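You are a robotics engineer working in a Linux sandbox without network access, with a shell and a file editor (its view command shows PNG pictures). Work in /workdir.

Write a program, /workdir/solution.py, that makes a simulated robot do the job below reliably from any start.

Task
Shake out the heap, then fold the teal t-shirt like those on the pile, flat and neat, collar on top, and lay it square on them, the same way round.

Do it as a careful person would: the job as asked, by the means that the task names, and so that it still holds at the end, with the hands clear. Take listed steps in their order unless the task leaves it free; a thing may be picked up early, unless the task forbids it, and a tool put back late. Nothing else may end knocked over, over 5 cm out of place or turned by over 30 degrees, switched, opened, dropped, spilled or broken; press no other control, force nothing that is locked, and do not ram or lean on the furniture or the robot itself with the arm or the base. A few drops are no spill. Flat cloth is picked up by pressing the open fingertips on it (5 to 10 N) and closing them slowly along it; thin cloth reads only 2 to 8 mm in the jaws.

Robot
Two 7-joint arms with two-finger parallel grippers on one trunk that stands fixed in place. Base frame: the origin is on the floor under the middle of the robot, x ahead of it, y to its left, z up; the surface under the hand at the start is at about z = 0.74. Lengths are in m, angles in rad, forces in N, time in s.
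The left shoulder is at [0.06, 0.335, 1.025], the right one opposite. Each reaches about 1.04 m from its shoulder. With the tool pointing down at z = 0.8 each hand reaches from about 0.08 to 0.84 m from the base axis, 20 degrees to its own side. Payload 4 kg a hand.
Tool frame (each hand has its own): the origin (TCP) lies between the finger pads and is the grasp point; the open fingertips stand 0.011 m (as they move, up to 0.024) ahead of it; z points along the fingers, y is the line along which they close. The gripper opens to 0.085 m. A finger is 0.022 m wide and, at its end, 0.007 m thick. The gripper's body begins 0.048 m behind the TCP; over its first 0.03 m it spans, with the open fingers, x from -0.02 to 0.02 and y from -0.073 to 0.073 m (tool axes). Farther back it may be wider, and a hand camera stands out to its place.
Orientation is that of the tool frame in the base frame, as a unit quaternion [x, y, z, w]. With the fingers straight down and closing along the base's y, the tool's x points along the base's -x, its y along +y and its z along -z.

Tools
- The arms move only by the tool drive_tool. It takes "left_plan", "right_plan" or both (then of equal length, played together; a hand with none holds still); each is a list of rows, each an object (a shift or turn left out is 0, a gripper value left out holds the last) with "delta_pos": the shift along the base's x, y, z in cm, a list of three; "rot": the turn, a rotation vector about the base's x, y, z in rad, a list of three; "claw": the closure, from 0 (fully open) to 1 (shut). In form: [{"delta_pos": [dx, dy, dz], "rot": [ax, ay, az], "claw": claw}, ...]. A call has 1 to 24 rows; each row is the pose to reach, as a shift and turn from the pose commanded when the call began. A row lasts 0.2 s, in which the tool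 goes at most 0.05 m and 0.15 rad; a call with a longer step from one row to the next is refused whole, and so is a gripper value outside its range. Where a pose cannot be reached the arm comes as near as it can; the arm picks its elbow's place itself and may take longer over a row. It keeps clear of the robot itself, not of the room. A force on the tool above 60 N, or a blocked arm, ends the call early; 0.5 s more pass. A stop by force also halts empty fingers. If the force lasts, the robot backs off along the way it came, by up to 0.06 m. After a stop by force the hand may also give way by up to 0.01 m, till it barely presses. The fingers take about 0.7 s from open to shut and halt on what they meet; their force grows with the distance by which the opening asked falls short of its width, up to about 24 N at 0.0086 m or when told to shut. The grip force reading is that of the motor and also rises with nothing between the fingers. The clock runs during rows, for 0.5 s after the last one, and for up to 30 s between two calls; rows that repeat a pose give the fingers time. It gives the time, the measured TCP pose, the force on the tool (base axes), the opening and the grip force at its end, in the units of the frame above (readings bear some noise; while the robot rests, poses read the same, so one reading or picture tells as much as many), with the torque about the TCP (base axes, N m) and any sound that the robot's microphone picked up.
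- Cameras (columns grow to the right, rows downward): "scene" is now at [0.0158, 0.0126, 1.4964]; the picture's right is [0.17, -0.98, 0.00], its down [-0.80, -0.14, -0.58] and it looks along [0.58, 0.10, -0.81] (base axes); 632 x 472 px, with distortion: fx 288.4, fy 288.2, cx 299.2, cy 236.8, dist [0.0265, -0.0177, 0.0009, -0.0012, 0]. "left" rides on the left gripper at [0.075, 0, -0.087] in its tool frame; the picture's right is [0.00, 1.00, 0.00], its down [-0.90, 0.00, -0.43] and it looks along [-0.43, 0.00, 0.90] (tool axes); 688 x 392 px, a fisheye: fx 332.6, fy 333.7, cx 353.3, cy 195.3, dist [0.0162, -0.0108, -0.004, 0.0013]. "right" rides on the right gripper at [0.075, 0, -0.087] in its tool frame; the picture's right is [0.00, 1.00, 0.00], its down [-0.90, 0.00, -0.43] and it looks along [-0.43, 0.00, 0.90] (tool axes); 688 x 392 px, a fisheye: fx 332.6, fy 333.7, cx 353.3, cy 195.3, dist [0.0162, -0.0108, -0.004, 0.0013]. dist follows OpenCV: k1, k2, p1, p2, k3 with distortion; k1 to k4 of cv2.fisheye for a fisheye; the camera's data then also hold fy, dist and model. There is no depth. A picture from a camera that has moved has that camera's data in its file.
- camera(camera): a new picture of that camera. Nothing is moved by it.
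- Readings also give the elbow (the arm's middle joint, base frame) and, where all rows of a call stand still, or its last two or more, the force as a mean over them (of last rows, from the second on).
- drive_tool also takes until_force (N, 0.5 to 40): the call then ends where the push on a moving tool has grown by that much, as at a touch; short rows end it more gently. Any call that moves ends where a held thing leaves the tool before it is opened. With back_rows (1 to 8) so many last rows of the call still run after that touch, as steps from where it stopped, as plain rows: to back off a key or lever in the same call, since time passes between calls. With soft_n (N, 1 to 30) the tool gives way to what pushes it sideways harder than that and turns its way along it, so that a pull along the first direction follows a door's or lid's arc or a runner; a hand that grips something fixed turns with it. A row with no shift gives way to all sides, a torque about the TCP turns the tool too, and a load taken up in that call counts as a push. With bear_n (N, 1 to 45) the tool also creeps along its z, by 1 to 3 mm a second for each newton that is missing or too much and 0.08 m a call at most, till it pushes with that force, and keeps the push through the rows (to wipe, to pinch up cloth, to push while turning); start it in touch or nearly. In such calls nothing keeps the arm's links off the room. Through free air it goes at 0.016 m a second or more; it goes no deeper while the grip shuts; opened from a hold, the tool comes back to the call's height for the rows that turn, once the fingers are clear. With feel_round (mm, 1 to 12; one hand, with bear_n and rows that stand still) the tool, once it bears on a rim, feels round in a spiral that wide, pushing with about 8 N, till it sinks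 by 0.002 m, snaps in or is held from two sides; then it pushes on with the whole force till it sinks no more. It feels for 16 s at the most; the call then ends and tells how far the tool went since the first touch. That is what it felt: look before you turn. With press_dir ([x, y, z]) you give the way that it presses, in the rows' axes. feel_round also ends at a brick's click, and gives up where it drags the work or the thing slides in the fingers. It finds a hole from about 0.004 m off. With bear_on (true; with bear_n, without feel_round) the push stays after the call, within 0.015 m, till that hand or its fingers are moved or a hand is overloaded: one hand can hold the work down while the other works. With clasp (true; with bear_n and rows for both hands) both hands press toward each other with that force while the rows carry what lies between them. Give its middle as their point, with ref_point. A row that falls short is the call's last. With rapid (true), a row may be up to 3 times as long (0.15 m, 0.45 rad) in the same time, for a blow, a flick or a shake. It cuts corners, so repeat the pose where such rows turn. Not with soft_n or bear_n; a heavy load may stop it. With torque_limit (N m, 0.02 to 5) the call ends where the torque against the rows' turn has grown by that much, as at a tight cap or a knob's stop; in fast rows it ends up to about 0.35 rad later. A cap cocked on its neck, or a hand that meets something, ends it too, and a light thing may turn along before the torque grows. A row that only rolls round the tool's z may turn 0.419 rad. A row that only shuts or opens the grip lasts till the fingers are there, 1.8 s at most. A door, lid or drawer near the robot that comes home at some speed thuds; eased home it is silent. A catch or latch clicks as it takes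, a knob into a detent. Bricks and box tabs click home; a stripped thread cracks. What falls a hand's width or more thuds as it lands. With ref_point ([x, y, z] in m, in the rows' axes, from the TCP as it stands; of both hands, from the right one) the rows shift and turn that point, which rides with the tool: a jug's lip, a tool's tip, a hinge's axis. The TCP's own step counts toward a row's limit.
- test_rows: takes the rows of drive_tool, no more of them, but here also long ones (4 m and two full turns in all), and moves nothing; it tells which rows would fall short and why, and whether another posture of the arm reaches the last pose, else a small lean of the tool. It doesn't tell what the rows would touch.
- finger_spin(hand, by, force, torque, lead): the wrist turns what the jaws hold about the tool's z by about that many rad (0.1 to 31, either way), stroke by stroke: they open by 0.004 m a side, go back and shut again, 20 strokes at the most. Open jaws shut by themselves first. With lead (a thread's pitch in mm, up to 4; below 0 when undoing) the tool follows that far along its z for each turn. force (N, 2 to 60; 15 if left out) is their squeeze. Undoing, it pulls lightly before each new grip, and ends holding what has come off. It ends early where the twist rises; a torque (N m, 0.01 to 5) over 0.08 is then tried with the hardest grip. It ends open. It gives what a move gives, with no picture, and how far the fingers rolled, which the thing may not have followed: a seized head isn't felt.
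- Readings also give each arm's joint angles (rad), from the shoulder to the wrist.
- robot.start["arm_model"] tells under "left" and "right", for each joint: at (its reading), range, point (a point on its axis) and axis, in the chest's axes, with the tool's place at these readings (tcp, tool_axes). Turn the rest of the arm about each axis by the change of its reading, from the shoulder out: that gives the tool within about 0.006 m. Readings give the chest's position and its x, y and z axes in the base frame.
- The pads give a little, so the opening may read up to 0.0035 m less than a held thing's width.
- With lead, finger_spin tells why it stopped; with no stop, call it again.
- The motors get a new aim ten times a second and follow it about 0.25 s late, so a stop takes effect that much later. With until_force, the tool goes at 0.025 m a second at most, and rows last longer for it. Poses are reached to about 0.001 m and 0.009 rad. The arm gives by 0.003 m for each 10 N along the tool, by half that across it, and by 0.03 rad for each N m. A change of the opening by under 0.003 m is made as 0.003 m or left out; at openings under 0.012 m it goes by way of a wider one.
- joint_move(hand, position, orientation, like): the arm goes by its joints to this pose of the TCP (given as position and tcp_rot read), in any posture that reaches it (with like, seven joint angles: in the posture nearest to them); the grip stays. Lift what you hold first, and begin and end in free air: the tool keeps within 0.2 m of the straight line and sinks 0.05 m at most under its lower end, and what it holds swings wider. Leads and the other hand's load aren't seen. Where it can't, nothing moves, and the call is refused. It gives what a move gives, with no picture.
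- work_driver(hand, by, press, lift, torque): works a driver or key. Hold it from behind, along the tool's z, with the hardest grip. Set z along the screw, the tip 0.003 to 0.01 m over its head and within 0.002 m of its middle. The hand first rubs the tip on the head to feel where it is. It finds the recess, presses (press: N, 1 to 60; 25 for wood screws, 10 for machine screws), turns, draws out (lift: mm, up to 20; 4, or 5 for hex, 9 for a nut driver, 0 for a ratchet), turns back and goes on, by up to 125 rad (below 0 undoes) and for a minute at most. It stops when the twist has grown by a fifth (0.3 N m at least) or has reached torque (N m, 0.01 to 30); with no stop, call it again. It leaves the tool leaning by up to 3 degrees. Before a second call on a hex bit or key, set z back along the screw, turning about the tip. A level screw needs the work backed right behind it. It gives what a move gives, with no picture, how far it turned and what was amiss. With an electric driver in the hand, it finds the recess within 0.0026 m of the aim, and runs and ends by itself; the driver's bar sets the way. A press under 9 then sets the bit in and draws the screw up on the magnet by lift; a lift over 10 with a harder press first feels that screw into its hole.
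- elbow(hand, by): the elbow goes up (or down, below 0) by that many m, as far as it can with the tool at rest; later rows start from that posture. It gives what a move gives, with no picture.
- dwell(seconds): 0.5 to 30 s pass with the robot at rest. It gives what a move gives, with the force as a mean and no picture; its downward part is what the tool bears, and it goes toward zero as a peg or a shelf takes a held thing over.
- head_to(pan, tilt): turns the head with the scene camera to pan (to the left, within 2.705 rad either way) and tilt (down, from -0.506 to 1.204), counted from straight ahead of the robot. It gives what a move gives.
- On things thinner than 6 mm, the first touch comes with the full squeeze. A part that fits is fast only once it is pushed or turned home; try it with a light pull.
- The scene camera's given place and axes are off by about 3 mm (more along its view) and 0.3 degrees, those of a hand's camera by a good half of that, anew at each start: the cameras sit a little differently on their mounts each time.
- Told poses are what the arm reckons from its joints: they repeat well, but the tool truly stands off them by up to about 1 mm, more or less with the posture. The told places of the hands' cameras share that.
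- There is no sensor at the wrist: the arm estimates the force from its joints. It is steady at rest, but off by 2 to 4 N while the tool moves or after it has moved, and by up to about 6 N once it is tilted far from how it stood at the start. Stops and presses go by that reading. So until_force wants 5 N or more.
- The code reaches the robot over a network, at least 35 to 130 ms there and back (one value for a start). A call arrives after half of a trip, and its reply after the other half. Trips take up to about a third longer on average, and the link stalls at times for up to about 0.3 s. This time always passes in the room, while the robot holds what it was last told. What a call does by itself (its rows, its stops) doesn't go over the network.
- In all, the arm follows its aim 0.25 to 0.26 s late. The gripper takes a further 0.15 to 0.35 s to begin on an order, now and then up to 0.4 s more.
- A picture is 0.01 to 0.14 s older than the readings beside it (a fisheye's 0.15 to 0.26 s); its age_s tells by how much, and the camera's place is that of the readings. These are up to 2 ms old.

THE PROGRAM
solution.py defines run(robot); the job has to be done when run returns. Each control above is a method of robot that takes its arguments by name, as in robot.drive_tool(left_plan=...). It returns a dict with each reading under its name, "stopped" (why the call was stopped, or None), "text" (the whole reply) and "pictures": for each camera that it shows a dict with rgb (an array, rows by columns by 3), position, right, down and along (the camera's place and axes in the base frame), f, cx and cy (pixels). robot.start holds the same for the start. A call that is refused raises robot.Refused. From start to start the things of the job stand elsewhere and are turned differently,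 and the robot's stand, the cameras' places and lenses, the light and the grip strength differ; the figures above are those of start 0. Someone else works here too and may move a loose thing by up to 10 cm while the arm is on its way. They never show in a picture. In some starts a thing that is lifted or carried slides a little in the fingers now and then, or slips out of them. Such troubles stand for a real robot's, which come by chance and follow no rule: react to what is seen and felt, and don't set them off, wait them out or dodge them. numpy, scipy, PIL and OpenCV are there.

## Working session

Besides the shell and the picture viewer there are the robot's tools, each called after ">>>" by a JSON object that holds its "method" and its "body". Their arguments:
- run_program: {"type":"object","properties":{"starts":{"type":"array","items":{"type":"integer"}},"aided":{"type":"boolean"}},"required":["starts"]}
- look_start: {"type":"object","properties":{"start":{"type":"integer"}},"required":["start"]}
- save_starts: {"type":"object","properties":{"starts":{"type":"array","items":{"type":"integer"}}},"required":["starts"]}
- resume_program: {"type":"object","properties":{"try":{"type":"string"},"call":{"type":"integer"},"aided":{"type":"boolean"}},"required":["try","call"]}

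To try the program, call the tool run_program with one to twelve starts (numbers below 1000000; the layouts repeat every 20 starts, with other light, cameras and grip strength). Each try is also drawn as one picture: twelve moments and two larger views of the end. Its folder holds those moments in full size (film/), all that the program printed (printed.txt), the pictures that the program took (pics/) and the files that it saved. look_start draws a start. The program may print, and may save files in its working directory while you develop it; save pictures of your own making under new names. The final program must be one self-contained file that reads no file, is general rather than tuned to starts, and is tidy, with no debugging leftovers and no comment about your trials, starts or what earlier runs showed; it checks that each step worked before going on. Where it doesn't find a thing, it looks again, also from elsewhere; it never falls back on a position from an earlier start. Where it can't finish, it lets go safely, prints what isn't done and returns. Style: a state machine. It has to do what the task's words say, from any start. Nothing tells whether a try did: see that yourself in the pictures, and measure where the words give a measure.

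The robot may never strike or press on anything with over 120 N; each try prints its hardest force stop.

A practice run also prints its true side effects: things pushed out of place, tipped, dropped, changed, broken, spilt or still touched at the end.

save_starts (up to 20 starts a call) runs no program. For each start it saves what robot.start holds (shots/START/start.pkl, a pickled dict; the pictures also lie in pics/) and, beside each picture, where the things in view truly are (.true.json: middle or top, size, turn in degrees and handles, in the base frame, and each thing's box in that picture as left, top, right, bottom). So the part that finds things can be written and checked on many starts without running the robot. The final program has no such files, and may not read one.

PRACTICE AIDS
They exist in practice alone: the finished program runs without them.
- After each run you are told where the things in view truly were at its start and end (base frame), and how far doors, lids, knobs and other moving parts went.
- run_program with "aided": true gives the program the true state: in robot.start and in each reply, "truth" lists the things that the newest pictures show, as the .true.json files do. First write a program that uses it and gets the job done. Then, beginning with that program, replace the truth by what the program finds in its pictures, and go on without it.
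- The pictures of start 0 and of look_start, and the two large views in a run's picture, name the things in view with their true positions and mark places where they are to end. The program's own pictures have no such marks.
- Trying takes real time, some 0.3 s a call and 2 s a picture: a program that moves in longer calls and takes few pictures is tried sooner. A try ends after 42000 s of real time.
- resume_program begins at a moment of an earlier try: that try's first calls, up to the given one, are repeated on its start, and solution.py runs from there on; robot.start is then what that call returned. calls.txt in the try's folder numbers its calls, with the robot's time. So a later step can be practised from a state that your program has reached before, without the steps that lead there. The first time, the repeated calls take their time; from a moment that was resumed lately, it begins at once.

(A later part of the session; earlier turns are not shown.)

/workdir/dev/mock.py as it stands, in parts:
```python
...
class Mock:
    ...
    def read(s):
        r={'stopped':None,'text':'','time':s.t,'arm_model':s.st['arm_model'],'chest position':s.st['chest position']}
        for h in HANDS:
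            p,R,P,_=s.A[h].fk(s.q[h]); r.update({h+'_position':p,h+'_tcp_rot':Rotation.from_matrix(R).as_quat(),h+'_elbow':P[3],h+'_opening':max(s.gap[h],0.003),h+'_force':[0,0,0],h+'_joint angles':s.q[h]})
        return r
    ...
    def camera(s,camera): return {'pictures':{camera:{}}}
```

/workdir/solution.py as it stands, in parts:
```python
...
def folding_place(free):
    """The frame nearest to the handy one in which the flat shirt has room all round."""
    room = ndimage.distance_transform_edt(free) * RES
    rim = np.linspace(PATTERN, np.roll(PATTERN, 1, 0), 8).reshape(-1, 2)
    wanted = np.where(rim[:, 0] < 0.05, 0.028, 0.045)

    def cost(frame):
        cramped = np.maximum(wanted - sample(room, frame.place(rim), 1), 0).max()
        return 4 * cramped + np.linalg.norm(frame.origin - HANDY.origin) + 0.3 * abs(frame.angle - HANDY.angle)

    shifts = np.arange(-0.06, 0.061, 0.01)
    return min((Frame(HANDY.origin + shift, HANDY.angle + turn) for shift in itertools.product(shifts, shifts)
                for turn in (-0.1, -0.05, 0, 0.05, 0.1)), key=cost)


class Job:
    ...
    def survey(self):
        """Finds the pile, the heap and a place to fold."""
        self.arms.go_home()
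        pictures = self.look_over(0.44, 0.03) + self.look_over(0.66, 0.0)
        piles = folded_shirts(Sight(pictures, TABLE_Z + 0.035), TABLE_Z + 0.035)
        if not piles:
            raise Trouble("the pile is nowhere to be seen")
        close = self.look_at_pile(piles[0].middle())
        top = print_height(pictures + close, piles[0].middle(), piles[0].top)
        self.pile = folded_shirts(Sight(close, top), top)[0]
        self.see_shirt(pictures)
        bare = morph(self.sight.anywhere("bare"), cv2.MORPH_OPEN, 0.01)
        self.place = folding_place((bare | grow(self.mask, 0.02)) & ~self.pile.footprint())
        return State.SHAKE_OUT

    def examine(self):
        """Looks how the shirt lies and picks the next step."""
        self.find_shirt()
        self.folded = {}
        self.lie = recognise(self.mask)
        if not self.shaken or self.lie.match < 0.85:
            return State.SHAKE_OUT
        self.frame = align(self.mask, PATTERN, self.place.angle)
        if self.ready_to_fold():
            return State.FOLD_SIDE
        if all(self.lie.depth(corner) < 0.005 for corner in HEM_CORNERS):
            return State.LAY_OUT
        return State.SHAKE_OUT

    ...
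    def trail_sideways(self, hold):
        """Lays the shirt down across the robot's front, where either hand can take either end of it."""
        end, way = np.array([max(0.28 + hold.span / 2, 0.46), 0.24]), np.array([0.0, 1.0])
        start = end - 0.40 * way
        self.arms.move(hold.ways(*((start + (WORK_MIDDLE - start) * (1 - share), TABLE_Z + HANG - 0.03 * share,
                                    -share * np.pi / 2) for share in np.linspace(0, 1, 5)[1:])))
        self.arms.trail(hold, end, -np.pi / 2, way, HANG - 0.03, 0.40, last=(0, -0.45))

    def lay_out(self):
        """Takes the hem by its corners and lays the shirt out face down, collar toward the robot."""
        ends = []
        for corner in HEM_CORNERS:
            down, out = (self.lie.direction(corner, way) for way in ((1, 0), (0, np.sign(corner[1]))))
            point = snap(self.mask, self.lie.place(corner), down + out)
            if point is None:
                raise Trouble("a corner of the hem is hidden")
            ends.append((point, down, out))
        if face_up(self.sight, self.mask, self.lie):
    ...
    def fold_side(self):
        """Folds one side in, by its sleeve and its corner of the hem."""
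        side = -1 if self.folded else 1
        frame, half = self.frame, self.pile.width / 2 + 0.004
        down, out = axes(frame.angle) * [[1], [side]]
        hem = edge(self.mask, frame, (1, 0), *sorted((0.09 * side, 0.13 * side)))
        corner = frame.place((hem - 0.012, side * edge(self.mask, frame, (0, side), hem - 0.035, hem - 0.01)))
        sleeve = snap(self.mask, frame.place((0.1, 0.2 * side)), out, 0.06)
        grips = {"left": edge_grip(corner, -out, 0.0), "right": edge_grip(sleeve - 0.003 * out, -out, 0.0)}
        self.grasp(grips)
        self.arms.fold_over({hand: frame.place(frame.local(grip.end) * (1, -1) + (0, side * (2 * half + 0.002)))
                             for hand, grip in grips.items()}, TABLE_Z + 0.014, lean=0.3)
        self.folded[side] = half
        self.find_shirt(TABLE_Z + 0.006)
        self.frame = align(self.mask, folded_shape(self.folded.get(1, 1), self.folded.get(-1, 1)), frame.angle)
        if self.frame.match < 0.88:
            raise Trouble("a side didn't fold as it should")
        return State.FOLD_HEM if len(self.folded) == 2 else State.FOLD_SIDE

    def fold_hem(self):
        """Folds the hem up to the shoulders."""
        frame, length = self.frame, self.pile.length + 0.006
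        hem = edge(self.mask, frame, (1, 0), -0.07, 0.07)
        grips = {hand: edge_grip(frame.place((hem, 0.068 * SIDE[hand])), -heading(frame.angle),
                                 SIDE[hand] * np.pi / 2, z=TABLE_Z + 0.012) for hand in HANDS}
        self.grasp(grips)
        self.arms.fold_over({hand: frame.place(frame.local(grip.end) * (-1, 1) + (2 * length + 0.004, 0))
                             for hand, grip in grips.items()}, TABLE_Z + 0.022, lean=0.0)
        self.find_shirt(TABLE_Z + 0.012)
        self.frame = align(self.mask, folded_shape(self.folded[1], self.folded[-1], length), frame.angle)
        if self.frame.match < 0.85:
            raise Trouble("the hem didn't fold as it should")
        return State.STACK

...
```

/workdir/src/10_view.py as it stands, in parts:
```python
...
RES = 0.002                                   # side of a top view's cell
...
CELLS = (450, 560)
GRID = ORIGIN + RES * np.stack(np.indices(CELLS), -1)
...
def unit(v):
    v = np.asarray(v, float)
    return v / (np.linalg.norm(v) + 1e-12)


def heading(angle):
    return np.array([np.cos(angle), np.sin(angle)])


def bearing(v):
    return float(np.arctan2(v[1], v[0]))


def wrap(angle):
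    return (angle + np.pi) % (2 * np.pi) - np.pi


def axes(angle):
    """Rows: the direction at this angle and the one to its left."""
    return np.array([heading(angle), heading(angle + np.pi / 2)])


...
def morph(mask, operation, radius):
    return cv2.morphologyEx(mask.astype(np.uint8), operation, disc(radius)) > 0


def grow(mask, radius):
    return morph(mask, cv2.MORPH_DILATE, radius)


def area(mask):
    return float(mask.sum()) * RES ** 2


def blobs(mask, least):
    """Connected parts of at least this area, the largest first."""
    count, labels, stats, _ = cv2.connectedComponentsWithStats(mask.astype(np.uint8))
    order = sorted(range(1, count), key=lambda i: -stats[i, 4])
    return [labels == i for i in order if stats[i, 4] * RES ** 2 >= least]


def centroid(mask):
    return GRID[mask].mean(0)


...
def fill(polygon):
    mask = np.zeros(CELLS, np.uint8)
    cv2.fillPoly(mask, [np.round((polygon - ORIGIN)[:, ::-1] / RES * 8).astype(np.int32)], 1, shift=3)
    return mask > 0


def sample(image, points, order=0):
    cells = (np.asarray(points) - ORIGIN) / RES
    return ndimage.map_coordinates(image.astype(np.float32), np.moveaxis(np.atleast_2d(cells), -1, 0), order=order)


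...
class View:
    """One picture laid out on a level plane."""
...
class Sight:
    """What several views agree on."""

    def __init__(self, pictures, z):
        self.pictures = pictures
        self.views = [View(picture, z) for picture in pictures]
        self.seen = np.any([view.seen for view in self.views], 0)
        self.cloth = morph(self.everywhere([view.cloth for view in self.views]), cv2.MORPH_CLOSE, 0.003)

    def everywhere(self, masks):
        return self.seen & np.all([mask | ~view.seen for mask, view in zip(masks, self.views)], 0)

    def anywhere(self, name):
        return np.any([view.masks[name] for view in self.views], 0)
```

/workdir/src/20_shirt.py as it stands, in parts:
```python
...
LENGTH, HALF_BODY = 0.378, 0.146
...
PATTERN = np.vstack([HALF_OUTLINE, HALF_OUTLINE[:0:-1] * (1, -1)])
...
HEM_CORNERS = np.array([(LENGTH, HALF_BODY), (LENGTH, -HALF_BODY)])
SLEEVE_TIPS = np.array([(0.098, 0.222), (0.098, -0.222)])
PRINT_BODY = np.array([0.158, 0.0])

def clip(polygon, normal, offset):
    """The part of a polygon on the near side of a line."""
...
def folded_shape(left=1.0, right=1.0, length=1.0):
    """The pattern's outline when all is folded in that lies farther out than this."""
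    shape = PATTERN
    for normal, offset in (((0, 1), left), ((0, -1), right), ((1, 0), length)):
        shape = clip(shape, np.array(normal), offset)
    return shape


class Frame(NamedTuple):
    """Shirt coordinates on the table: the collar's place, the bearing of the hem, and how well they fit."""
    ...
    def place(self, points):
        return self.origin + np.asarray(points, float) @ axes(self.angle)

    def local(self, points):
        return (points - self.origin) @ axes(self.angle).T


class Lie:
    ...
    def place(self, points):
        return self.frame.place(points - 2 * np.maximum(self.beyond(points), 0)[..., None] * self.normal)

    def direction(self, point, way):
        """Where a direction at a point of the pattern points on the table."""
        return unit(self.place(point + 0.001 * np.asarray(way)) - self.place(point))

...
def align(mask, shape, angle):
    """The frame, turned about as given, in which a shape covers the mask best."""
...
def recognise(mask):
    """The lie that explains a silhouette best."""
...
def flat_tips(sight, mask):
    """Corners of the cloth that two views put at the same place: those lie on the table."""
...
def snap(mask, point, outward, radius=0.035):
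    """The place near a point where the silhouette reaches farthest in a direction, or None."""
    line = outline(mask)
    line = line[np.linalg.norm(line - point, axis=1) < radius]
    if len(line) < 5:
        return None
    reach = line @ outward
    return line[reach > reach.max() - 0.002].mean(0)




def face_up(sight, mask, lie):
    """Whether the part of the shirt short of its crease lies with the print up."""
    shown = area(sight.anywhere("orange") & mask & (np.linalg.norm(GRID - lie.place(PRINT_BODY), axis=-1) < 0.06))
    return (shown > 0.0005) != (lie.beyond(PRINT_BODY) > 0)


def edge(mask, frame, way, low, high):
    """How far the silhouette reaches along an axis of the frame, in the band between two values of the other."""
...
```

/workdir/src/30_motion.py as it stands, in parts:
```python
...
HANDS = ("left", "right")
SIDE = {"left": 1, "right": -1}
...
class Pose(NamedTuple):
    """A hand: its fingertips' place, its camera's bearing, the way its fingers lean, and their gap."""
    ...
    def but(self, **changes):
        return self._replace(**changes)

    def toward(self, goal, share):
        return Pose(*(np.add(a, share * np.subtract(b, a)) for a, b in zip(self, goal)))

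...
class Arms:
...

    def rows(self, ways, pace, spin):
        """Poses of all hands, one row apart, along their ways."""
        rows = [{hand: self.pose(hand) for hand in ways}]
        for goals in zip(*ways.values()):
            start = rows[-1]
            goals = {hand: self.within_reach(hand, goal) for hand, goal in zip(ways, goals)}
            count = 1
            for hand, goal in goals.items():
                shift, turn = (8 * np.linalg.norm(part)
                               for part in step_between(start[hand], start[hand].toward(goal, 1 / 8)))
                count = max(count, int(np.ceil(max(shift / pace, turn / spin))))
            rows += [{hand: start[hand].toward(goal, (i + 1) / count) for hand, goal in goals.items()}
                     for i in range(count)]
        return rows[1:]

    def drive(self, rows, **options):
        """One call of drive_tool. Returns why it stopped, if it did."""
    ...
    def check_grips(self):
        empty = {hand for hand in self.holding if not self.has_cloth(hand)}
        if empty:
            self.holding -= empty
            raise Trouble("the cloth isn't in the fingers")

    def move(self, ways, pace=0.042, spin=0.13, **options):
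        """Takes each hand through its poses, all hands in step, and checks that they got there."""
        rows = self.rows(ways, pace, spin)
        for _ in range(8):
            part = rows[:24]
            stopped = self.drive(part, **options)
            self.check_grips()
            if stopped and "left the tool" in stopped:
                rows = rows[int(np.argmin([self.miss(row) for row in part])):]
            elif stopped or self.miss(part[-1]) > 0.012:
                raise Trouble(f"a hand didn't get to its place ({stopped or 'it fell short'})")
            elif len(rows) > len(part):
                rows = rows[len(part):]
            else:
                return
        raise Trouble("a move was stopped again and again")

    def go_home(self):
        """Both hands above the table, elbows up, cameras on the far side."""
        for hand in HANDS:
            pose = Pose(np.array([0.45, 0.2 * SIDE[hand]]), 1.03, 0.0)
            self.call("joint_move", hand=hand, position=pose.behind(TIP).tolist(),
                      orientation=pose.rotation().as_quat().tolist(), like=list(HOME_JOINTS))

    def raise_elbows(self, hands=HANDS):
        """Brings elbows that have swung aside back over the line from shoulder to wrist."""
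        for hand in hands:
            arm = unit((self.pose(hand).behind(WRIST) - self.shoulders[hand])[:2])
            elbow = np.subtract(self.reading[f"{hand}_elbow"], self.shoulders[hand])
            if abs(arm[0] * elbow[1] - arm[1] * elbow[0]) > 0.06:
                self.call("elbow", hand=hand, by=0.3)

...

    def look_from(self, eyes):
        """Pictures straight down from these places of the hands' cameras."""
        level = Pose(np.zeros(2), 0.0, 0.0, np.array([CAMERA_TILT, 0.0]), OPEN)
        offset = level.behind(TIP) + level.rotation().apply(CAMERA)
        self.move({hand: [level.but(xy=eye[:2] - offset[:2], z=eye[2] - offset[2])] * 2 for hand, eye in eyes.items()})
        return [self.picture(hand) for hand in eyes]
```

```bash
cd /workdir && cp -r src src_007 && cat > src/00_head.py <<'EOF'
"""Shakes out a t-shirt, folds it like those on the pile and lays it on them.

The shirt is lifted by two ends, pulled taut and shaken, then taken by its hem and trailed out face down.
Its sides and its hem are folded in to the pile's size. Lifted by the folded end and trailed onto the pile,
the package turns print up. After every step the hand cameras look how the shirt lies.
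"""

import collections
import enum
import functools
import itertools
from typing import NamedTuple

import cv2
import numpy as np
from scipy import ndimage, optimize
from scipy.spatial.transform import Rotation

TABLE_Z = 0.741
WALL_Y = -0.485


class Trouble(Exception):
    """A step didn't go as planned."""


EOF
python3 - <<'EOF'
s=open('/workdir/src/10_view.py').read()
s=s.replace('''    def __init__(self, pictures, z):
        self.pictures = pictures
        self.views''','''    def __init__(self, pictures, z):
        self.pictures, self.z = pictures, z
        self.views''')
s=s.replace('''def centroid(mask):''','''def around(point, radius):
    return np.linalg.norm(GRID - point, axis=-1) < radius


def centroid(mask):''')
open('/workdir/src/10_view.py','w').write(s)
s=open('/workdir/src/20_shirt.py').read()
s=s.replace("PRINT_BODY = np.array([0.158, 0.0])","PRINT_BODY, PRINT_WINGS = np.array([0.157, -0.006]), np.array([0.110, -0.003])")
s=s.replace('''    return line[reach > reach.max() - 0.002].mean(0)




def face_up''','''    return line[reach > reach.max() - 0.002].mean(0)


def face_up''')
s=s.replace('''mask & (np.linalg.norm(GRID - lie.place(PRINT_BODY), axis=-1) < 0.06))''','''mask & around(lie.place(PRINT_BODY), 0.06))''')
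s=s.rstrip('\n')+'''


def lies_flat(mask, frame, folds):
    """Whether the silhouette is that of the flat shirt with just these folds, and nothing sticks out."""
    if frame.match < 0.86:
        return False
    along, across = frame.local(GRID[mask]).T
    for name, side in (("left", 1), ("right", -1)):
        reach = (side * across).max()
        if name in folds:
            good = reach < folds[name] + 0.02
        else:
            good = reach > HALF_BODY + 0.02 and edge(mask, frame, (0, side), 0.33, 0.36) > HALF_BODY - 0.018
        if not good:
            return False
    if "length" in folds:
        return np.ptp(along) < folds["length"] + 0.04
    return edge(mask, frame, (1, 0), -0.06, 0.06) + edge(mask, frame, (-1, 0), -0.06, 0.06) > LENGTH - 0.025


'''
open('/workdir/src/20_shirt.py','w').write(s)
EOF
cat > src/25_pile.py <<'EOF'
# ---------------------------------------------------------------- the pile

class Pile(NamedTuple):
    """The top shirt of the pile: its frame, size and height."""

    frame: Frame
    width: float
    length: float
    top: float

    def footprint(self):
        return fill(self.frame.place(folded_shape(self.width / 2, self.width / 2, self.length)))

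    def middle(self):
        return self.frame.place((self.length / 2, 0))

    def overhang(self, mask):
        """How far a silhouette reaches past the pile's rectangle."""
        points = self.frame.local(GRID[mask]) - (self.length / 2, 0)
        return (np.abs(points) - (self.length / 2, self.width / 2)).max()


def print_height(pictures, near):
    """The height at which the views of the print near a place come together, or None."""
    z, rays, spots = TABLE_Z + 0.045, [], []
    for view in Sight(pictures, z).views:
        wings = view.masks["white"] & view.cloth & around(near, 0.11)
        if area(wings) > 0.001 and not (grow(wings, 0.008) & ~view.seen).any():
            spots.append(centroid(wings))
            rays.append((view.eye[:2] - spots[-1]) / (view.eye[2] - z))
    if len(rays) < 2:
        return None
    rays, spots = rays - np.mean(rays, 0), spots - np.mean(spots, 0)
    return z - (rays * spots).sum() / (rays * rays).sum()


def print_frame(sight, near):
    """The frame of a shirt whose print shows whole and smooth near a place, or None."""
    body, wings = (morph(sight.anywhere(name) & sight.cloth & around(near, 0.2), cv2.MORPH_OPEN, 0.002)
                   for name in ("orange", "white"))
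    if not all(0.0018 < area(part) < 0.004 for part in (body, wings)):
        return None
    down, wanted = centroid(body) - centroid(wings), PRINT_BODY - PRINT_WINGS
    if abs(np.linalg.norm(down) - np.linalg.norm(wanted)) > 0.008:
        return None
    angle = wrap(bearing(down) - bearing(wanted))
    return Frame(centroid(body) - PRINT_BODY @ axes(angle), angle)


def folded_shirt(sight):
    """The folded shirt in sight that lies print up most neatly, or None."""
    found = []
    for part in blobs(sight.cloth, 0.02):
        body, wings = sight.anywhere("orange") & part, sight.anywhere("white") & part
        if area(body) > 0.0008 and area(wings) > 0.001 and area(part) < 0.06:
            frame = align(part, folded_shape(0.083, 0.083, 0.188), bearing(centroid(body) - centroid(wings)))
            if frame.match > 0.85:
                left, right = (edge(part, frame, (0, side), 0.05, 0.15) for side in (1, -1))
                end = edge(part, frame, (1, 0), -0.05, 0.05)
                frame = frame._replace(origin=frame.place((0, (left - right) / 2)))
                found.append(Pile(frame, left + right, end, sight.z))
    return max(found, key=lambda pile: pile.frame.match, default=None)


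EOF
cat > src/40_cloth.py <<'EOF'
# ---------------------------------------------------------------- handling cloth

HOVER = 0.04
PRESS = 7.0
HANG = 0.39                                   # a height from which the whole shirt hangs free
CAMERAS_OUT = {hand: SIDE[hand] * np.pi / 2 for hand in HANDS}
PARKING = {"left": np.array([0.5, 0.45]), "right": np.array([0.62, -0.32])}


class Grip(NamedTuple):
    """Where the open fingers are set down, and where they meet."""

    start: Pose
    end: np.ndarray


def turn_across(axis, wanted):
    """The hand's turn, near the wanted one, at which its fingers close along an axis."""
    return wanted + wrap(2 * (bearing(axis) + np.pi / 2 - wanted)) / 2


def edge_grip(point, inward, turn, z=TABLE_Z + 0.005, depth=0.02, margin=0.013, lean=np.zeros(2)):
    """One finger stays on the cloth while the other sweeps the edge against it."""
    start = Pose(point + (depth - margin) / 2 * inward, z, turn_across(inward, turn), lean, depth + margin)
    return Grip(start, point + depth * inward)


def tip_grip(point, outward, turn):
    """The fingers close on a pointed end from both sides."""
    start = Pose(point - 0.014 * outward, TABLE_Z + 0.006, turn_across(outward[::-1] * (1, -1), turn), gap=0.045)
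    return Grip(start, start.xy)


class Hold(NamedTuple):
    """Cloth between the hands: their distance, each one's turn while they face ahead, and their lean to the right."""

    span: float
    turns: dict
    slant: float = 0.0

    def poses(self, centre, z, facing=0.0, leans=(0.0, 0.0)):
        """The leans, left and right, are toward the way the hands face."""
        ahead, left = axes(facing)
        return {hand: Pose(centre + SIDE[hand] * self.span / 2 * left, z, turn + facing,
                           leans[HANDS.index(hand)] * ahead - self.slant * (1.4 if hand == "left" else 1) * left)
                for hand, turn in self.turns.items()}

    def ways(self, *stations):
        return in_turn(*(self.poses(*station) for station in stations))


def in_turn(*poses):
    """Each hand's way through a series of poses of all hands."""
    return {hand: [step[hand] for step in poses] for hand in poses[0]}


def facing_of(left, right):
    """The way that two hands at these places face."""
    return wrap(bearing(left - right) - np.pi / 2)


def crossing(poses):
    """The hand nearer to the robot, and how far it is in under the other arm."""
    near, far = sorted(poses, key=lambda hand: poses[hand].xy[0])
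    return near, 0.22 - SIDE[near] * (poses[near].xy[1] - poses[far].xy[1])


class Folder(Arms):
    """The ways in which the hands pick up, shake, lay and fold cloth."""

    def poses(self, hands=HANDS):
        return {hand: self.pose(hand) for hand in hands}

    def hover(self, grips, clear):
        """Brings the open fingers over their grips; a hand that must pass under the other arm comes in low."""
        above = {hand: grip.start.but(z=grip.start.z + HOVER) for hand, grip in grips.items()}
        aside = {hand: pose.but(z=pose.z + clear) for hand, pose in above.items()}
        if len(grips) == 2:
            near, depth = crossing(above)
            aside[near] = aside[near].but(xy=above[near].xy + (0, SIDE[near] * np.clip(depth, 0, 0.2)))
        self.move(in_turn(aside, above))
        self.raise_elbows(grips)

    def pinch(self, grips):
        """Presses the fingertips on the cloth, closes them along it and checks that they hold it."""
        self.move({hand: [grip.start] for hand, grip in grips.items()}, pace=0.03)
        for _ in range(4):
            self.drive([self.poses(grips)] * 3, bear_n=PRESS)
            if all(self.reading[f"{hand}_force"][2] > PRESS / 2 for hand in grips):
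                break
        down = self.poses(grips)
        shut = {hand: pose.but(xy=grips[hand].end, gap=0.0) for hand, pose in down.items()}
        rows = [{hand: pose.toward(shut[hand], step / 4).but(gap=pose.gap * (1 - step / 5))
                 for hand, pose in down.items()} for step in (1, 2, 3, 4)]
        if self.drive(rows + [shut] * 2, bear_n=PRESS):
            self.drive([{hand: self.pose(hand).but(xy=pose.xy, gap=0.0) for hand, pose in shut.items()}] * 3)
        self.holding = set(grips)
        self.move({hand: [pose.but(z=pose.z + 0.008)] for hand, pose in self.poses(grips).items()})

    def release(self, hands, away=np.zeros(2), gap=0.03):
        """Opens the fingers and draws them off the cloth's edge, then up."""
        self.holding -= set(hands)
        self.move({hand: [pose.but(gap=gap), pose.but(gap=gap, xy=pose.xy + 0.012 * away, z=pose.z + 0.02),
                          pose.but(gap=gap, xy=pose.xy + 0.02 * away, z=pose.z + HOVER + 0.01)]
                   for hand, pose in self.poses(hands).items()})

    def part(self):
        """Takes a hand that is under the other arm out to its own side."""
        near, depth = crossing(self.poses())
        if depth > 0.1:
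            pose = self.pose(near)
            self.move({near: [pose.but(xy=pose.xy + (0, SIDE[near] * min(depth, 0.25)), lean=np.zeros(2))]})

    def park(self, hand):
        """Takes an empty hand out of the other one's way."""
        self.part()
        self.move({hand: [Pose(PARKING[hand], TABLE_Z + 0.3, 0.0, gap=0.03)]})
        self.raise_elbows([hand])

    def stretch(self, hold, centre, z, most):
        """Parts the hands until the cloth between them is taut."""
        stopped = self.drive(self.rows(hold._replace(span=most).ways((centre, z))), until_force=6)
        self.check_grips()
        now = self.poses()
        return hold._replace(span=np.linalg.norm(now["left"].xy - now["right"].xy) - (0.035 if stopped else 0.02))

    def shake(self, hold, centre, z):
        rest = hold.poses(centre, z)
        flicks = [hold.poses(centre + (0.03 * way, 0), z + 0.045 * way) for way in (1, -1) * 4]
        self.move(in_turn(rest))
        self.move(in_turn(*flicks, *[rest] * 4), pace=0.14, rapid=True)

    def trail(self, hold, end, facing, way, height, run, z=TABLE_Z, first=(0, 0), last=(0, 0)):
        """Draws the hanging cloth along a way while lowering it, so that it trails out flat, and lets go."""
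        self.move(hold.ways((end - (run - 0.06) * way, z + height - 0.02, facing, first),
                            (end - 0.06 * way, z + 0.04, facing, last), (end, z + 0.008, facing, last)))
        self.release(hold.turns, way)

    def fold_over(self, landings, z, lean):
        """Carries the held edge over in an arc to where it is to land and lets go; back again if a hand loses it."""
        starts, ways = self.poses(landings), {}
        for hand, start in starts.items():
            across = landings[hand] - start.xy
            ways[hand] = [start.but(xy=start.xy + across * (1 - np.cos(angle)) / 2,
                                    z=start.z + (z - start.z) * angle / np.pi
                                    + 0.43 * np.linalg.norm(across) * np.sin(angle),
                                    lean=-lean * unit(across) * angle / np.pi)
                          for angle in np.linspace(0, np.pi, 9)[1:]]
        try:
            self.move(ways, pace=0.035)
        except Trouble:
            if len(self.holding) == 1:
                self.move({hand: way[-2::-1] + [starts[hand]] for hand, way in ways.items()}, pace=0.035)
            raise
        self.release(landings, unit(across), gap=0.022)


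EOF
sed -i 's/    def rows(self, ways, pace, spin):/    def rows(self, ways, pace=0.042, spin=0.13):/; s/    def move(self, ways, pace=0.042, spin=0.13, \*\*options):/    def move(self, ways, pace=0.042, **options):/; s/        rows = self.rows(ways, pace, spin)/        rows = self.rows(ways, pace)/' src/30_motion.py
cat > src/50_job.py <<'EOF'
# ---------------------------------------------------------------- the job

EYE_Z = TABLE_Z + 0.5
WORK_MIDDLE = np.array([0.48, 0.09])
HANDY = Frame(np.array([0.29, 0.0]), np.radians(20))   # a lie at which the two arms keep out of each other's way
PACKAGE_SPAN = 0.124                                   # between the hands on the folded shirt
MOST_STEPS, MOST_TROUBLES = 90, 12


class State(enum.Enum):
    SURVEY = enum.auto()
    EXAMINE = enum.auto()
    DRAW_OUT = enum.auto()
    SHAKE_OUT = enum.auto()
    LAY_OUT = enum.auto()
    FOLD_SIDE = enum.auto()
    FOLD_HEM = enum.auto()
    STACK = enum.auto()
    CHECK = enum.auto()
    RECOVER = enum.auto()
    GIVE_UP = enum.auto()
    DONE = enum.auto()


NEXT_FOLD = (State.FOLD_SIDE, State.FOLD_SIDE, State.FOLD_HEM, State.STACK)


def folding_place(free):
    """The frame nearest to the handy one in which the flat shirt has room all round."""
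    room = ndimage.distance_transform_edt(free) * RES
    rim = np.linspace(PATTERN, np.roll(PATTERN, 1, 0), 8).reshape(-1, 2)
    wanted = np.where(rim[:, 0] < 0.05, 0.028, 0.045)

    def cost(frame):
        cramped = np.maximum(wanted - sample(room, frame.place(rim), 1), 0).max()
        return 4 * cramped + np.linalg.norm(frame.origin - HANDY.origin) + 0.3 * abs(frame.angle - HANDY.angle)

    shifts = np.arange(-0.06, 0.061, 0.01)
    return min((Frame(HANDY.origin + shift, HANDY.angle + turn) for shift in itertools.product(shifts, shifts)
                for turn in (-0.1, -0.05, 0, 0.05, 0.1)), key=cost)


class Job:
    """The state machine. Each state is a method that returns the next state."""

    def __init__(self, robot):
        self.arms = Folder(robot)
        self.pile = None
        self.place = None                     # where the shirt is folded
        self.sight = self.mask = None         # the newest look at the shirt, and its silhouette there
        self.lie = self.frame = None
        self.on_pile = False
        self.shaken = False
        self.folds = {}
        self.let_go_at = []                   # where the shirt's ends were last laid down
        self.troubles = []

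    # ------------------------------------------------------------ looking

    def look_over(self, x, y):
        self.arms.part()
        return self.arms.look_from({hand: np.array([x, y + 0.13 * SIDE[hand], EYE_Z]) for hand in HANDS})

    def look_at_pile(self, middle):
        """The picture from straight above, and the height of the print that lies on top (or None)."""
        self.arms.part()
        eye = np.r_[middle - (0.02, 0), TABLE_Z + 0.38]
        pictures = self.arms.look_from({"right": eye, "left": eye + (-0.04, 0.26, 0.04)})
        return pictures[0], print_height(pictures, middle)

    def measure_pile(self, middle):
        """Tells whether the pile stands near this place."""
        picture, top = self.look_at_pile(middle)
        pile = top and folded_shirt(Sight([picture], top))
        self.pile = pile or self.pile
        return bool(pile)

    def pile_has_moved(self):
        footprint = self.pile.footprint()
        bare = self.sight.everywhere([view.masks["bare"] for view in self.sight.views])
        return area(footprint & morph(bare, cv2.MORPH_OPEN, 0.004)) > 0.1 * area(footprint)

    def follow_pile(self):
        """A glance of the scene camera while the hands are full: the pile may have been moved."""
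        frame = print_frame(Sight([self.arms.scene()], self.pile.top), self.pile.middle())
        if frame and np.linalg.norm(frame.place(PRINT_BODY) - self.pile.frame.place(PRINT_BODY)) > 0.025:
            self.pile = self.pile._replace(frame=frame)

    def see_shirt(self, pictures):
        """Finds the shirt on the table and tells whether all of it is in view."""
        self.sight, self.on_pile = Sight(pictures, TABLE_Z + 0.004 + 0.002 * len(self.folds)), False
        parts = blobs(self.sight.cloth & ~grow(self.pile.footprint(), 0.016), 0.008)
        self.mask = ndimage.binary_fill_holes(parts[0]) if parts else None
        return bool(parts) and not (grow(self.mask, 0.006) & ~self.sight.seen).any()

    def find_shirt(self):
        pictures = []
        for x, y in ((0.45, 0.08), (0.66, 0.02), (0.38, 0.2)):
            pictures += self.look_over(x, y)
            if self.see_shirt(pictures):
                return

    def ready_to_fold(self):
        """Whether the shirt lies face down at its place with the folds made so far; finds its frame."""
        self.frame = align(self.mask, folded_shape(**self.folds), (self.frame if self.folds else self.place).angle)
        in_place = (np.linalg.norm(self.frame.origin - self.place.origin) < 0.04
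                    and abs(wrap(self.frame.angle - self.place.angle)) < 0.15)
        return ((self.folds or in_place) and area(self.sight.anywhere("orange") & self.mask) < 0.0003
                and lies_flat(self.mask, self.frame, self.folds))

    def free_tips(self):
        """The pointed ends of the shirt that lie on the table, clear of the pile."""
        beside_pile = grow(self.pile.footprint(), 0.04)
        return [tip[:2] for tip in flat_tips(self.sight, self.mask) if not sample(beside_pile, tip[0])[0]]

    def open_ends(self):
        """Pairs of ends of a recognised shirt that lie alone; held by these, it hangs with its hem free."""
        def end(point, way):
            outward = self.lie.direction(point, way)
            tip = snap(self.mask, self.lie.place(point), outward)
            return (tip, outward) if tip is not None and self.lie.depth(point) < 0.005 else None

        sleeves = [end(tip, (0.1, np.sign(tip[1]))) for tip in SLEEVE_TIPS]
        hem = [end(corner, (1, np.sign(corner[1]))) for corner in HEM_CORNERS]
        return [pair for pair in (sleeves, *zip(sleeves, hem)) if all(pair)]

    def far_ends(self):
        """Pairs of tips, the farthest apart first, but not the pair that was last held."""
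        def new(tip):
            return all(np.linalg.norm(tip[0] - place) > 0.05 for place in self.let_go_at)

        pairs = [pair for pair in itertools.combinations(self.free_tips(), 2) if any(map(new, pair))]
        return sorted(pairs, key=lambda pair: -np.linalg.norm(pair[0][0] - pair[1][0]))

    # ------------------------------------------------------------ moves that several states share

    def grasp(self, grips, clear=0.025):
        """Pinches the cloth, unless a look from close by shows that it has been moved."""
        self.arms.hover(grips, clear)
        view = View(self.arms.picture(next(iter(grips))), self.sight.z)
        inner = morph(self.mask, cv2.MORPH_ERODE, 0.008)
        if area(inner & view.masks["bare"]) > 0.001 + 0.15 * area(inner & view.masks["teal"]):
            raise Trouble("the shirt has been moved")
        self.arms.pinch(grips)

    def trail_sideways(self, hold):
        """Lays the shirt down across the robot's front, where either hand can take either end of it."""
        end, way = np.array([max(0.28 + hold.span / 2, 0.46), 0.24]), np.array([0.0, 1.0])
        start = end - 0.40 * way
        self.arms.move(hold.ways(*((start + (WORK_MIDDLE - start) * (1 - share), TABLE_Z + HANG - 0.03 * share,
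                                    -share * np.pi / 2) for share in np.linspace(0, 1, 5)[1:])))
        self.arms.trail(hold, end, -np.pi / 2, way, HANG - 0.03, 0.40, last=(0, -0.45))
        self.let_go_at = [pose.xy for pose in self.arms.poses().values()]

    def trail_alone(self, hand):
        """Draws the shirt that one hand holds out in a line across the robot's front."""
        self.arms.park(HANDS[1 - HANDS.index(hand)])
        hold, top, way = Hold(0.0, {hand: 0.0}), TABLE_Z + 0.48, np.array([0.0, SIDE[hand]])
        end = np.array([0.41, 0.06]) + 0.2 * way
        self.arms.move(hold.ways((self.arms.pose(hand).xy, top), (end - 0.42 * way, top)))
        self.arms.trail(hold, end, 0.0, way, 0.44, 0.42)
        self.folds, self.let_go_at = {}, []

    # ------------------------------------------------------------ states

    def survey(self):
        """Finds and measures the pile."""
        self.arms.go_home()
        self.place = None
        for x, y in ((0.66, 0.0), (0.5, -0.12), (0.6, 0.22)):
            pile = folded_shirt(Sight(self.look_over(x, y), TABLE_Z + 0.035))
            if pile and self.measure_pile(pile.middle()):
                return State.EXAMINE
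        raise Trouble("the pile is nowhere to be seen")

    def examine(self):
        """Looks how the shirt lies and picks the next step."""
        self.find_shirt()
        if self.pile_has_moved():
            return State.SURVEY
        if self.mask is None:
            return State.CHECK
        if self.place is None:
            bare = morph(self.sight.anywhere("bare"), cv2.MORPH_OPEN, 0.01)
            self.place = folding_place((bare | grow(self.mask, 0.02) | ~self.sight.seen) & ~self.pile.footprint())
        while self.folds and not self.ready_to_fold():
            self.folds.popitem()
        if self.folds or (self.shaken and self.ready_to_fold()):
            return NEXT_FOLD[len(self.folds)]
        self.lie = recognise(self.mask)
        if self.lie.match < 0.85:
            self.lie = None
        elif self.shaken and all(self.lie.depth(corner) < 0.005 for corner in HEM_CORNERS):
            return State.LAY_OUT
        return State.SHAKE_OUT

    def draw_out(self):
        """One hand takes the shirt by an end, or else from above, and draws it out over the table."""
        tips = [] if self.on_pile else self.free_tips()
        if tips:
            point, outward = max(tips, key=lambda tip: np.linalg.norm(tip[0] - centroid(self.mask)))
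            grip = tip_grip(point, outward, 0.0)
        else:
            thickness = ndimage.distance_transform_edt(self.mask)
            point = GRID[np.unravel_index(thickness.argmax(), CELLS)] + 0.02 * heading(2.4 * len(self.troubles))
            grip = Grip(Pose(point, (self.pile.top if self.on_pile else TABLE_Z) + 0.025, 0.0, gap=0.05), point)
        hand, other = HANDS if point[1] > WORK_MIDDLE[1] else HANDS[::-1]
        self.arms.park(other)
        self.grasp({hand: grip}, clear=0.1)
        self.trail_alone(hand)
        return State.EXAMINE

    def shake_out(self):
        """Lifts the shirt by two ends, pulls it taut, shakes it and trails it onto the table."""
        pairs = self.open_ends() if self.lie else []
        if not pairs:
            self.see_shirt(self.sight.pictures + self.look_over(0.66, 0.02))
            pairs = [] if self.mask is None else self.far_ends()
        if not pairs or np.linalg.norm(pairs[0][0][0] - pairs[0][1][0]) < 0.14:
            return State.EXAMINE if self.mask is None else State.DRAW_OUT
        ends = dict(zip(HANDS, sorted(pairs[0], key=lambda tip: -tip[0][1])))
        self.grasp({hand: tip_grip(*tip, 0.9 * SIDE[hand]) for hand, tip in ends.items()}, clear=0.1)
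        now = self.arms.poses()
        left, right = now["left"].xy, now["right"].xy
        hold, top = Hold(np.linalg.norm(left - right), CAMERAS_OUT), TABLE_Z + HANG
        halfway = hold.poses((left + right) / 4 + WORK_MIDDLE / 2, TABLE_Z + 0.2, facing_of(left, right) / 2)
        self.arms.move(in_turn({hand: pose.but(z=pose.z + 0.05) for hand, pose in now.items()},
                               {hand: pose.but(turn=(now[hand].turn + CAMERAS_OUT[hand]) / 2)
                                for hand, pose in halfway.items()}, hold.poses(WORK_MIDDLE, top)))
        hold = self.arms.stretch(hold, WORK_MIDDLE, top, most=0.49)
        self.arms.shake(hold, WORK_MIDDLE, top)
        self.shaken = True
        self.trail_sideways(hold)
        return State.EXAMINE

    def lay_out(self):
        """Takes the hem by its corners and lays the shirt out face down, collar toward the robot."""
        ends = []
        for corner in HEM_CORNERS:
            down, out = (self.lie.direction(corner, way) for way in ((1, 0), (0, np.sign(corner[1]))))
            point = snap(self.mask, self.lie.place(corner), down + out)
            if point is None:
                self.lie = None
                return State.SHAKE_OUT
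            ends.append((point, down, out))
        if face_up(self.sight, self.mask, self.lie):
            ends.reverse()
        right_way = abs(facing_of(ends[0][0], ends[1][0])) < np.radians(110)
        if not right_way:
            ends.reverse()
        facing = facing_of(ends[0][0], ends[1][0])
        grips, turns = {}, {}
        for hand, (point, down, out) in zip(HANDS, ends):
            grips[hand] = edge_grip(point - 0.009 * out, -down, 0.5 * SIDE[hand] if abs(facing) < 0.7 else 0.0)
            turns[hand] = CAMERAS_OUT[hand] * np.sign(heading(grips[hand].start.turn) @ out)
        self.grasp(grips)
        hold, top = Hold(0.27, turns), TABLE_Z + HANG
        middle = (grips["left"].end + grips["right"].end) / 2
        goal = self.place.angle if right_way else 0.0
        self.arms.move(hold.ways((middle, TABLE_Z + 0.08, facing), (middle, TABLE_Z + 0.18, (facing + goal) / 2),
                                 (WORK_MIDDLE, top, goal)))
        if not right_way:
            self.trail_sideways(hold)
            return State.EXAMINE
        way, end = heading(goal), self.place.place((LENGTH - 0.016, 0))
        run = (end[0] - 0.205) / way[0]
        self.arms.move(hold.ways((end - (run - 0.1) * way, top, goal, (-0.15, -0.15)),
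                                 (end - run * way, top, goal, (-0.25, -0.25))))
        self.arms.move(hold.ways((end - run * way, TABLE_Z + 0.34, goal, (-0.25, -0.25))))
        self.arms.trail(hold, end, goal, way, 0.34, run, first=(-0.2, -0.2))
        return State.EXAMINE

    def fold_side(self):
        """Folds one side in, by its sleeve and its corner of the hem."""
        name = "right" if self.folds else "left"
        frame, side, half = self.frame, SIDE[name], self.pile.width / 2 - 0.001
        out = side * axes(frame.angle)[1]
        hem = edge(self.mask, frame, (1, 0), *sorted((0.09 * side, 0.13 * side)))
        corner = frame.place((hem - 0.012, side * edge(self.mask, frame, (0, side), hem - 0.035, hem - 0.01)))
        sleeve = snap(self.mask, frame.place((0.1, 0.2 * side)), out, 0.06)
        if sleeve is None:
            raise Trouble("a sleeve is hidden")
        grips = {"left": edge_grip(corner, -out, 0.0), "right": edge_grip(sleeve - 0.003 * out, -out, 0.0)}
        self.grasp(grips)
        self.folds[name] = half
        self.arms.fold_over({hand: frame.place(frame.local(grip.end) * (1, -1) + (0, side * (2 * half + 0.002)))
                             for hand, grip in grips.items()}, TABLE_Z + 0.014, lean=0.3)
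        return State.EXAMINE

    def fold_hem(self):
        """Folds the hem up to the shoulders."""
        frame, length = self.frame, self.pile.length - 0.002
        hem = edge(self.mask, frame, (1, 0), -0.07, 0.07)
        grips = {hand: edge_grip(frame.place((hem, SIDE[hand] * PACKAGE_SPAN / 2)), -heading(frame.angle),
                                 CAMERAS_OUT[hand], z=TABLE_Z + 0.012) for hand in HANDS}
        self.grasp(grips)
        self.folds["length"] = length
        self.arms.fold_over({hand: frame.place(frame.local(grip.end) * (-1, 1) + (2 * length + 0.004, 0))
                             for hand, grip in grips.items()}, TABLE_Z + 0.022, lean=0.0)
        return State.EXAMINE

    def stacking_way(self):
        """The hold, facing and two ends of the way on which the package is trailed onto the pile."""
        pile = self.pile
        facing = wrap(pile.frame.angle - np.pi)
        start, end = pile.frame.place([(-0.025, 0), (pile.length - 0.01, 0)])
        room = min(start[1], end[1]) - PACKAGE_SPAN / 2 * np.cos(facing) - WALL_Y
        return Hold(PACKAGE_SPAN, CAMERAS_OUT, np.clip((0.135 - room) / 0.11, 0, 0.45)), facing, start, end

    def stack(self):
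        """Lifts the package by its folded end and trails it onto the pile, which turns it print up."""
        if not self.on_pile and not self.measure_pile(self.pile.middle()):
            return State.SURVEY
        frame, top = self.frame, self.pile.top
        if self.on_pile:
            hold, base, length = self.stacking_way()[0], top, self.pile.length + 0.012
        else:
            hold, base = Hold(PACKAGE_SPAN, CAMERAS_OUT), TABLE_Z
            length = edge(self.mask, frame, (1, 0), -0.05, 0.05)
        facing = wrap(2 * frame.angle) / 2
        self.grasp({hand: edge_grip(pose.xy, -heading(frame.angle), pose.turn, base + 0.02, 0.025, lean=pose.lean)
                    for hand, pose in hold.poses(frame.place((length, 0)), base, facing).items()})
        high = top + 0.225
        self.arms.move(hold.ways((frame.place((0.14, 0)), base + 0.1, facing), (frame.place((0.1, 0)), high, facing)))
        hold, facing, start, end = self.stacking_way()
        self.arms.move(hold.ways((self.pile.middle(), high, facing), (start, high, facing)))
        self.follow_pile()
        hold, facing, start, end = self.stacking_way()
        self.arms.move(hold.ways((start, high, facing), (start, top + 0.16, facing)))
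        self.arms.trail(hold, end, facing, -heading(facing), 0.15, np.linalg.norm(end - start), z=top + 0.008)
        return State.CHECK

    def check(self):
        """Looks whether the shirt lies smooth and square on the pile, print up."""
        pile = self.pile
        picture, top = self.look_at_pile(pile.middle())
        self.sight = Sight([picture], pile.top + 0.015)
        parts = [part for part in blobs(self.sight.cloth, 0.02) if (part & pile.footprint()).any()]
        if not parts:
            return State.SURVEY
        self.mask, self.on_pile = parts[0], True
        untouched = top is not None and abs(top - pile.top) < 0.007
        if untouched or area(self.mask & ~grow(pile.footprint(), 0.016)) > 0.015:
            return State.EXAMINE
        self.frame = top and print_frame(Sight([picture], top), pile.middle())
        if not self.frame or len(self.folds) < 3:
            return State.DRAW_OUT
        offset = pile.frame.local(self.frame.place(PRINT_BODY)) - PRINT_BODY
        if (np.abs(offset + (0.006, 0)).max() < 0.018 and abs(wrap(self.frame.angle - pile.frame.angle)) < 0.16
                and pile.overhang(self.mask) < 0.024):
            return State.DONE
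        askew = np.linalg.norm(offset) > 0.012 or abs(wrap(self.frame.angle - pile.frame.angle)) > 0.1
        return State.STACK if askew and pile.overhang(self.mask) < 0.06 else State.DRAW_OUT

    def put_down(self):
        """Lays down whatever the hands still hold, and opens them."""
        lifted = [hand for hand in HANDS if hand in self.arms.holding and self.arms.pose(hand).z > TABLE_Z + 0.1]
        self.arms.release([hand for hand in HANDS if hand not in lifted[-1:]])
        if lifted:
            self.trail_alone(lifted[-1])

    def recover(self):
        self.put_down()
        return State.EXAMINE if self.pile else State.SURVEY

    def give_up(self):
        stages = ("shaken out", "folded", "laid square on the pile")
        left = stages[0 if not self.shaken else 1 if len(self.folds) < 3 else 2:]
        reason = self.troubles[-1] if len(self.troubles) >= MOST_TROUBLES else "too many steps were needed"
        print(f"Not done: the shirt isn't {' nor '.join(left)} ({reason}).")
        for step in (self.put_down, self.put_down, lambda: self.look_over(0.45, 0.08)):
            try:
                step()
            except Trouble as trouble:
                print(f"While letting go: {trouble}.")
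        return State.DONE

    def run(self):
        state, steps = State.SURVEY, 0
        while state is not State.DONE:
            steps += 1
            if len(self.troubles) >= MOST_TROUBLES or (steps > MOST_STEPS and state is not State.CHECK):
                state = State.GIVE_UP
            try:
                state = getattr(self, state.name.lower())()
            except Trouble as trouble:
                self.troubles.append(str(trouble))
                state = State.RECOVER


def run(robot):
    Job(robot).run()
EOF
python3 - <<'EOF'
s=open('/workdir/src/30_motion.py').read()
s=s.replace('''    def look_from(self, eyes):''','''    def scene(self):
        return self.robot.camera(camera="scene")["pictures"]["scene"]

    def look_from(self, eyes):''')
open('/workdir/src/30_motion.py','w').write(s)
s=open('/workdir/src/00_head.py').read()
s=s.replace("import collections\n","")
open('/workdir/src/00_head.py','w').write(s)
EOF
cat src/*.py > /tmp/all.py && python3 -m py_compile /tmp/all.py && cat /tmp/m3.py | head -60; python3 -c "
import pickle
s=pickle.load(open('shots/0/start.pkl','rb')); print({k:(v if k!='rgb' else v.shape) for k,v in s['pictures']['scene'].items()})"
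```

```text
exec(open('/workdir/dev/mock.py').read())
import json
T=json.load(open('/workdir/dev/piles.json'))
log=lambda *a:None
src=open('/workdir/dev/x1.py').read(); src=src[:src.index('def run(')].replace("{5: 'V1', 19: 'V1', 10: 'V2', 6: 'V2', 0: 'V4', 16: 'V4'}[n]","VAR"); exec(src); startno=lambda:0
Sight=lambda *a:None
for VAR in ('V1','V2','V4'):
  for st in ('5','19','10','6','0','16','17','1','14','18'):
    m=Mock(); j=Job(m); j.arms.go_home(); j.look_over(0.45,0.08); j.place=HANDY; m.reset()
    x,y,a=T[st]; j.pile=Pile(Frame(np.array([x,y])+0.094*heading(a),a+np.pi),0.166,0.188,0.781)
    j.frame=HANDY; j.mask=fill(HANDY.place(folded_shape(0.087,0.087,0.194)))
    try: j.stack()
    except Trouble as e: print(e)
    m.report(VAR+' '+st)
{'position': array([0.0158, 0.0126, 1.4964]), 'right': array([ 0.1731, -0.9849,  0.    ]), 'down': array([-0.7991, -0.1404, -0.5846]), 'along': array([ 0.5758,  0.1012, -0.8113]), 'f': 288.4, 'cx': 299.2, 'cy': 236.8, 'fy': 288.2, 'dist': array([ 0.0265, -0.0177,  0.0009, -0.0012,  0.    ]), 'model': 'radial', 'age_s': 0.05, 'rgb': (472, 632, 3)}
```

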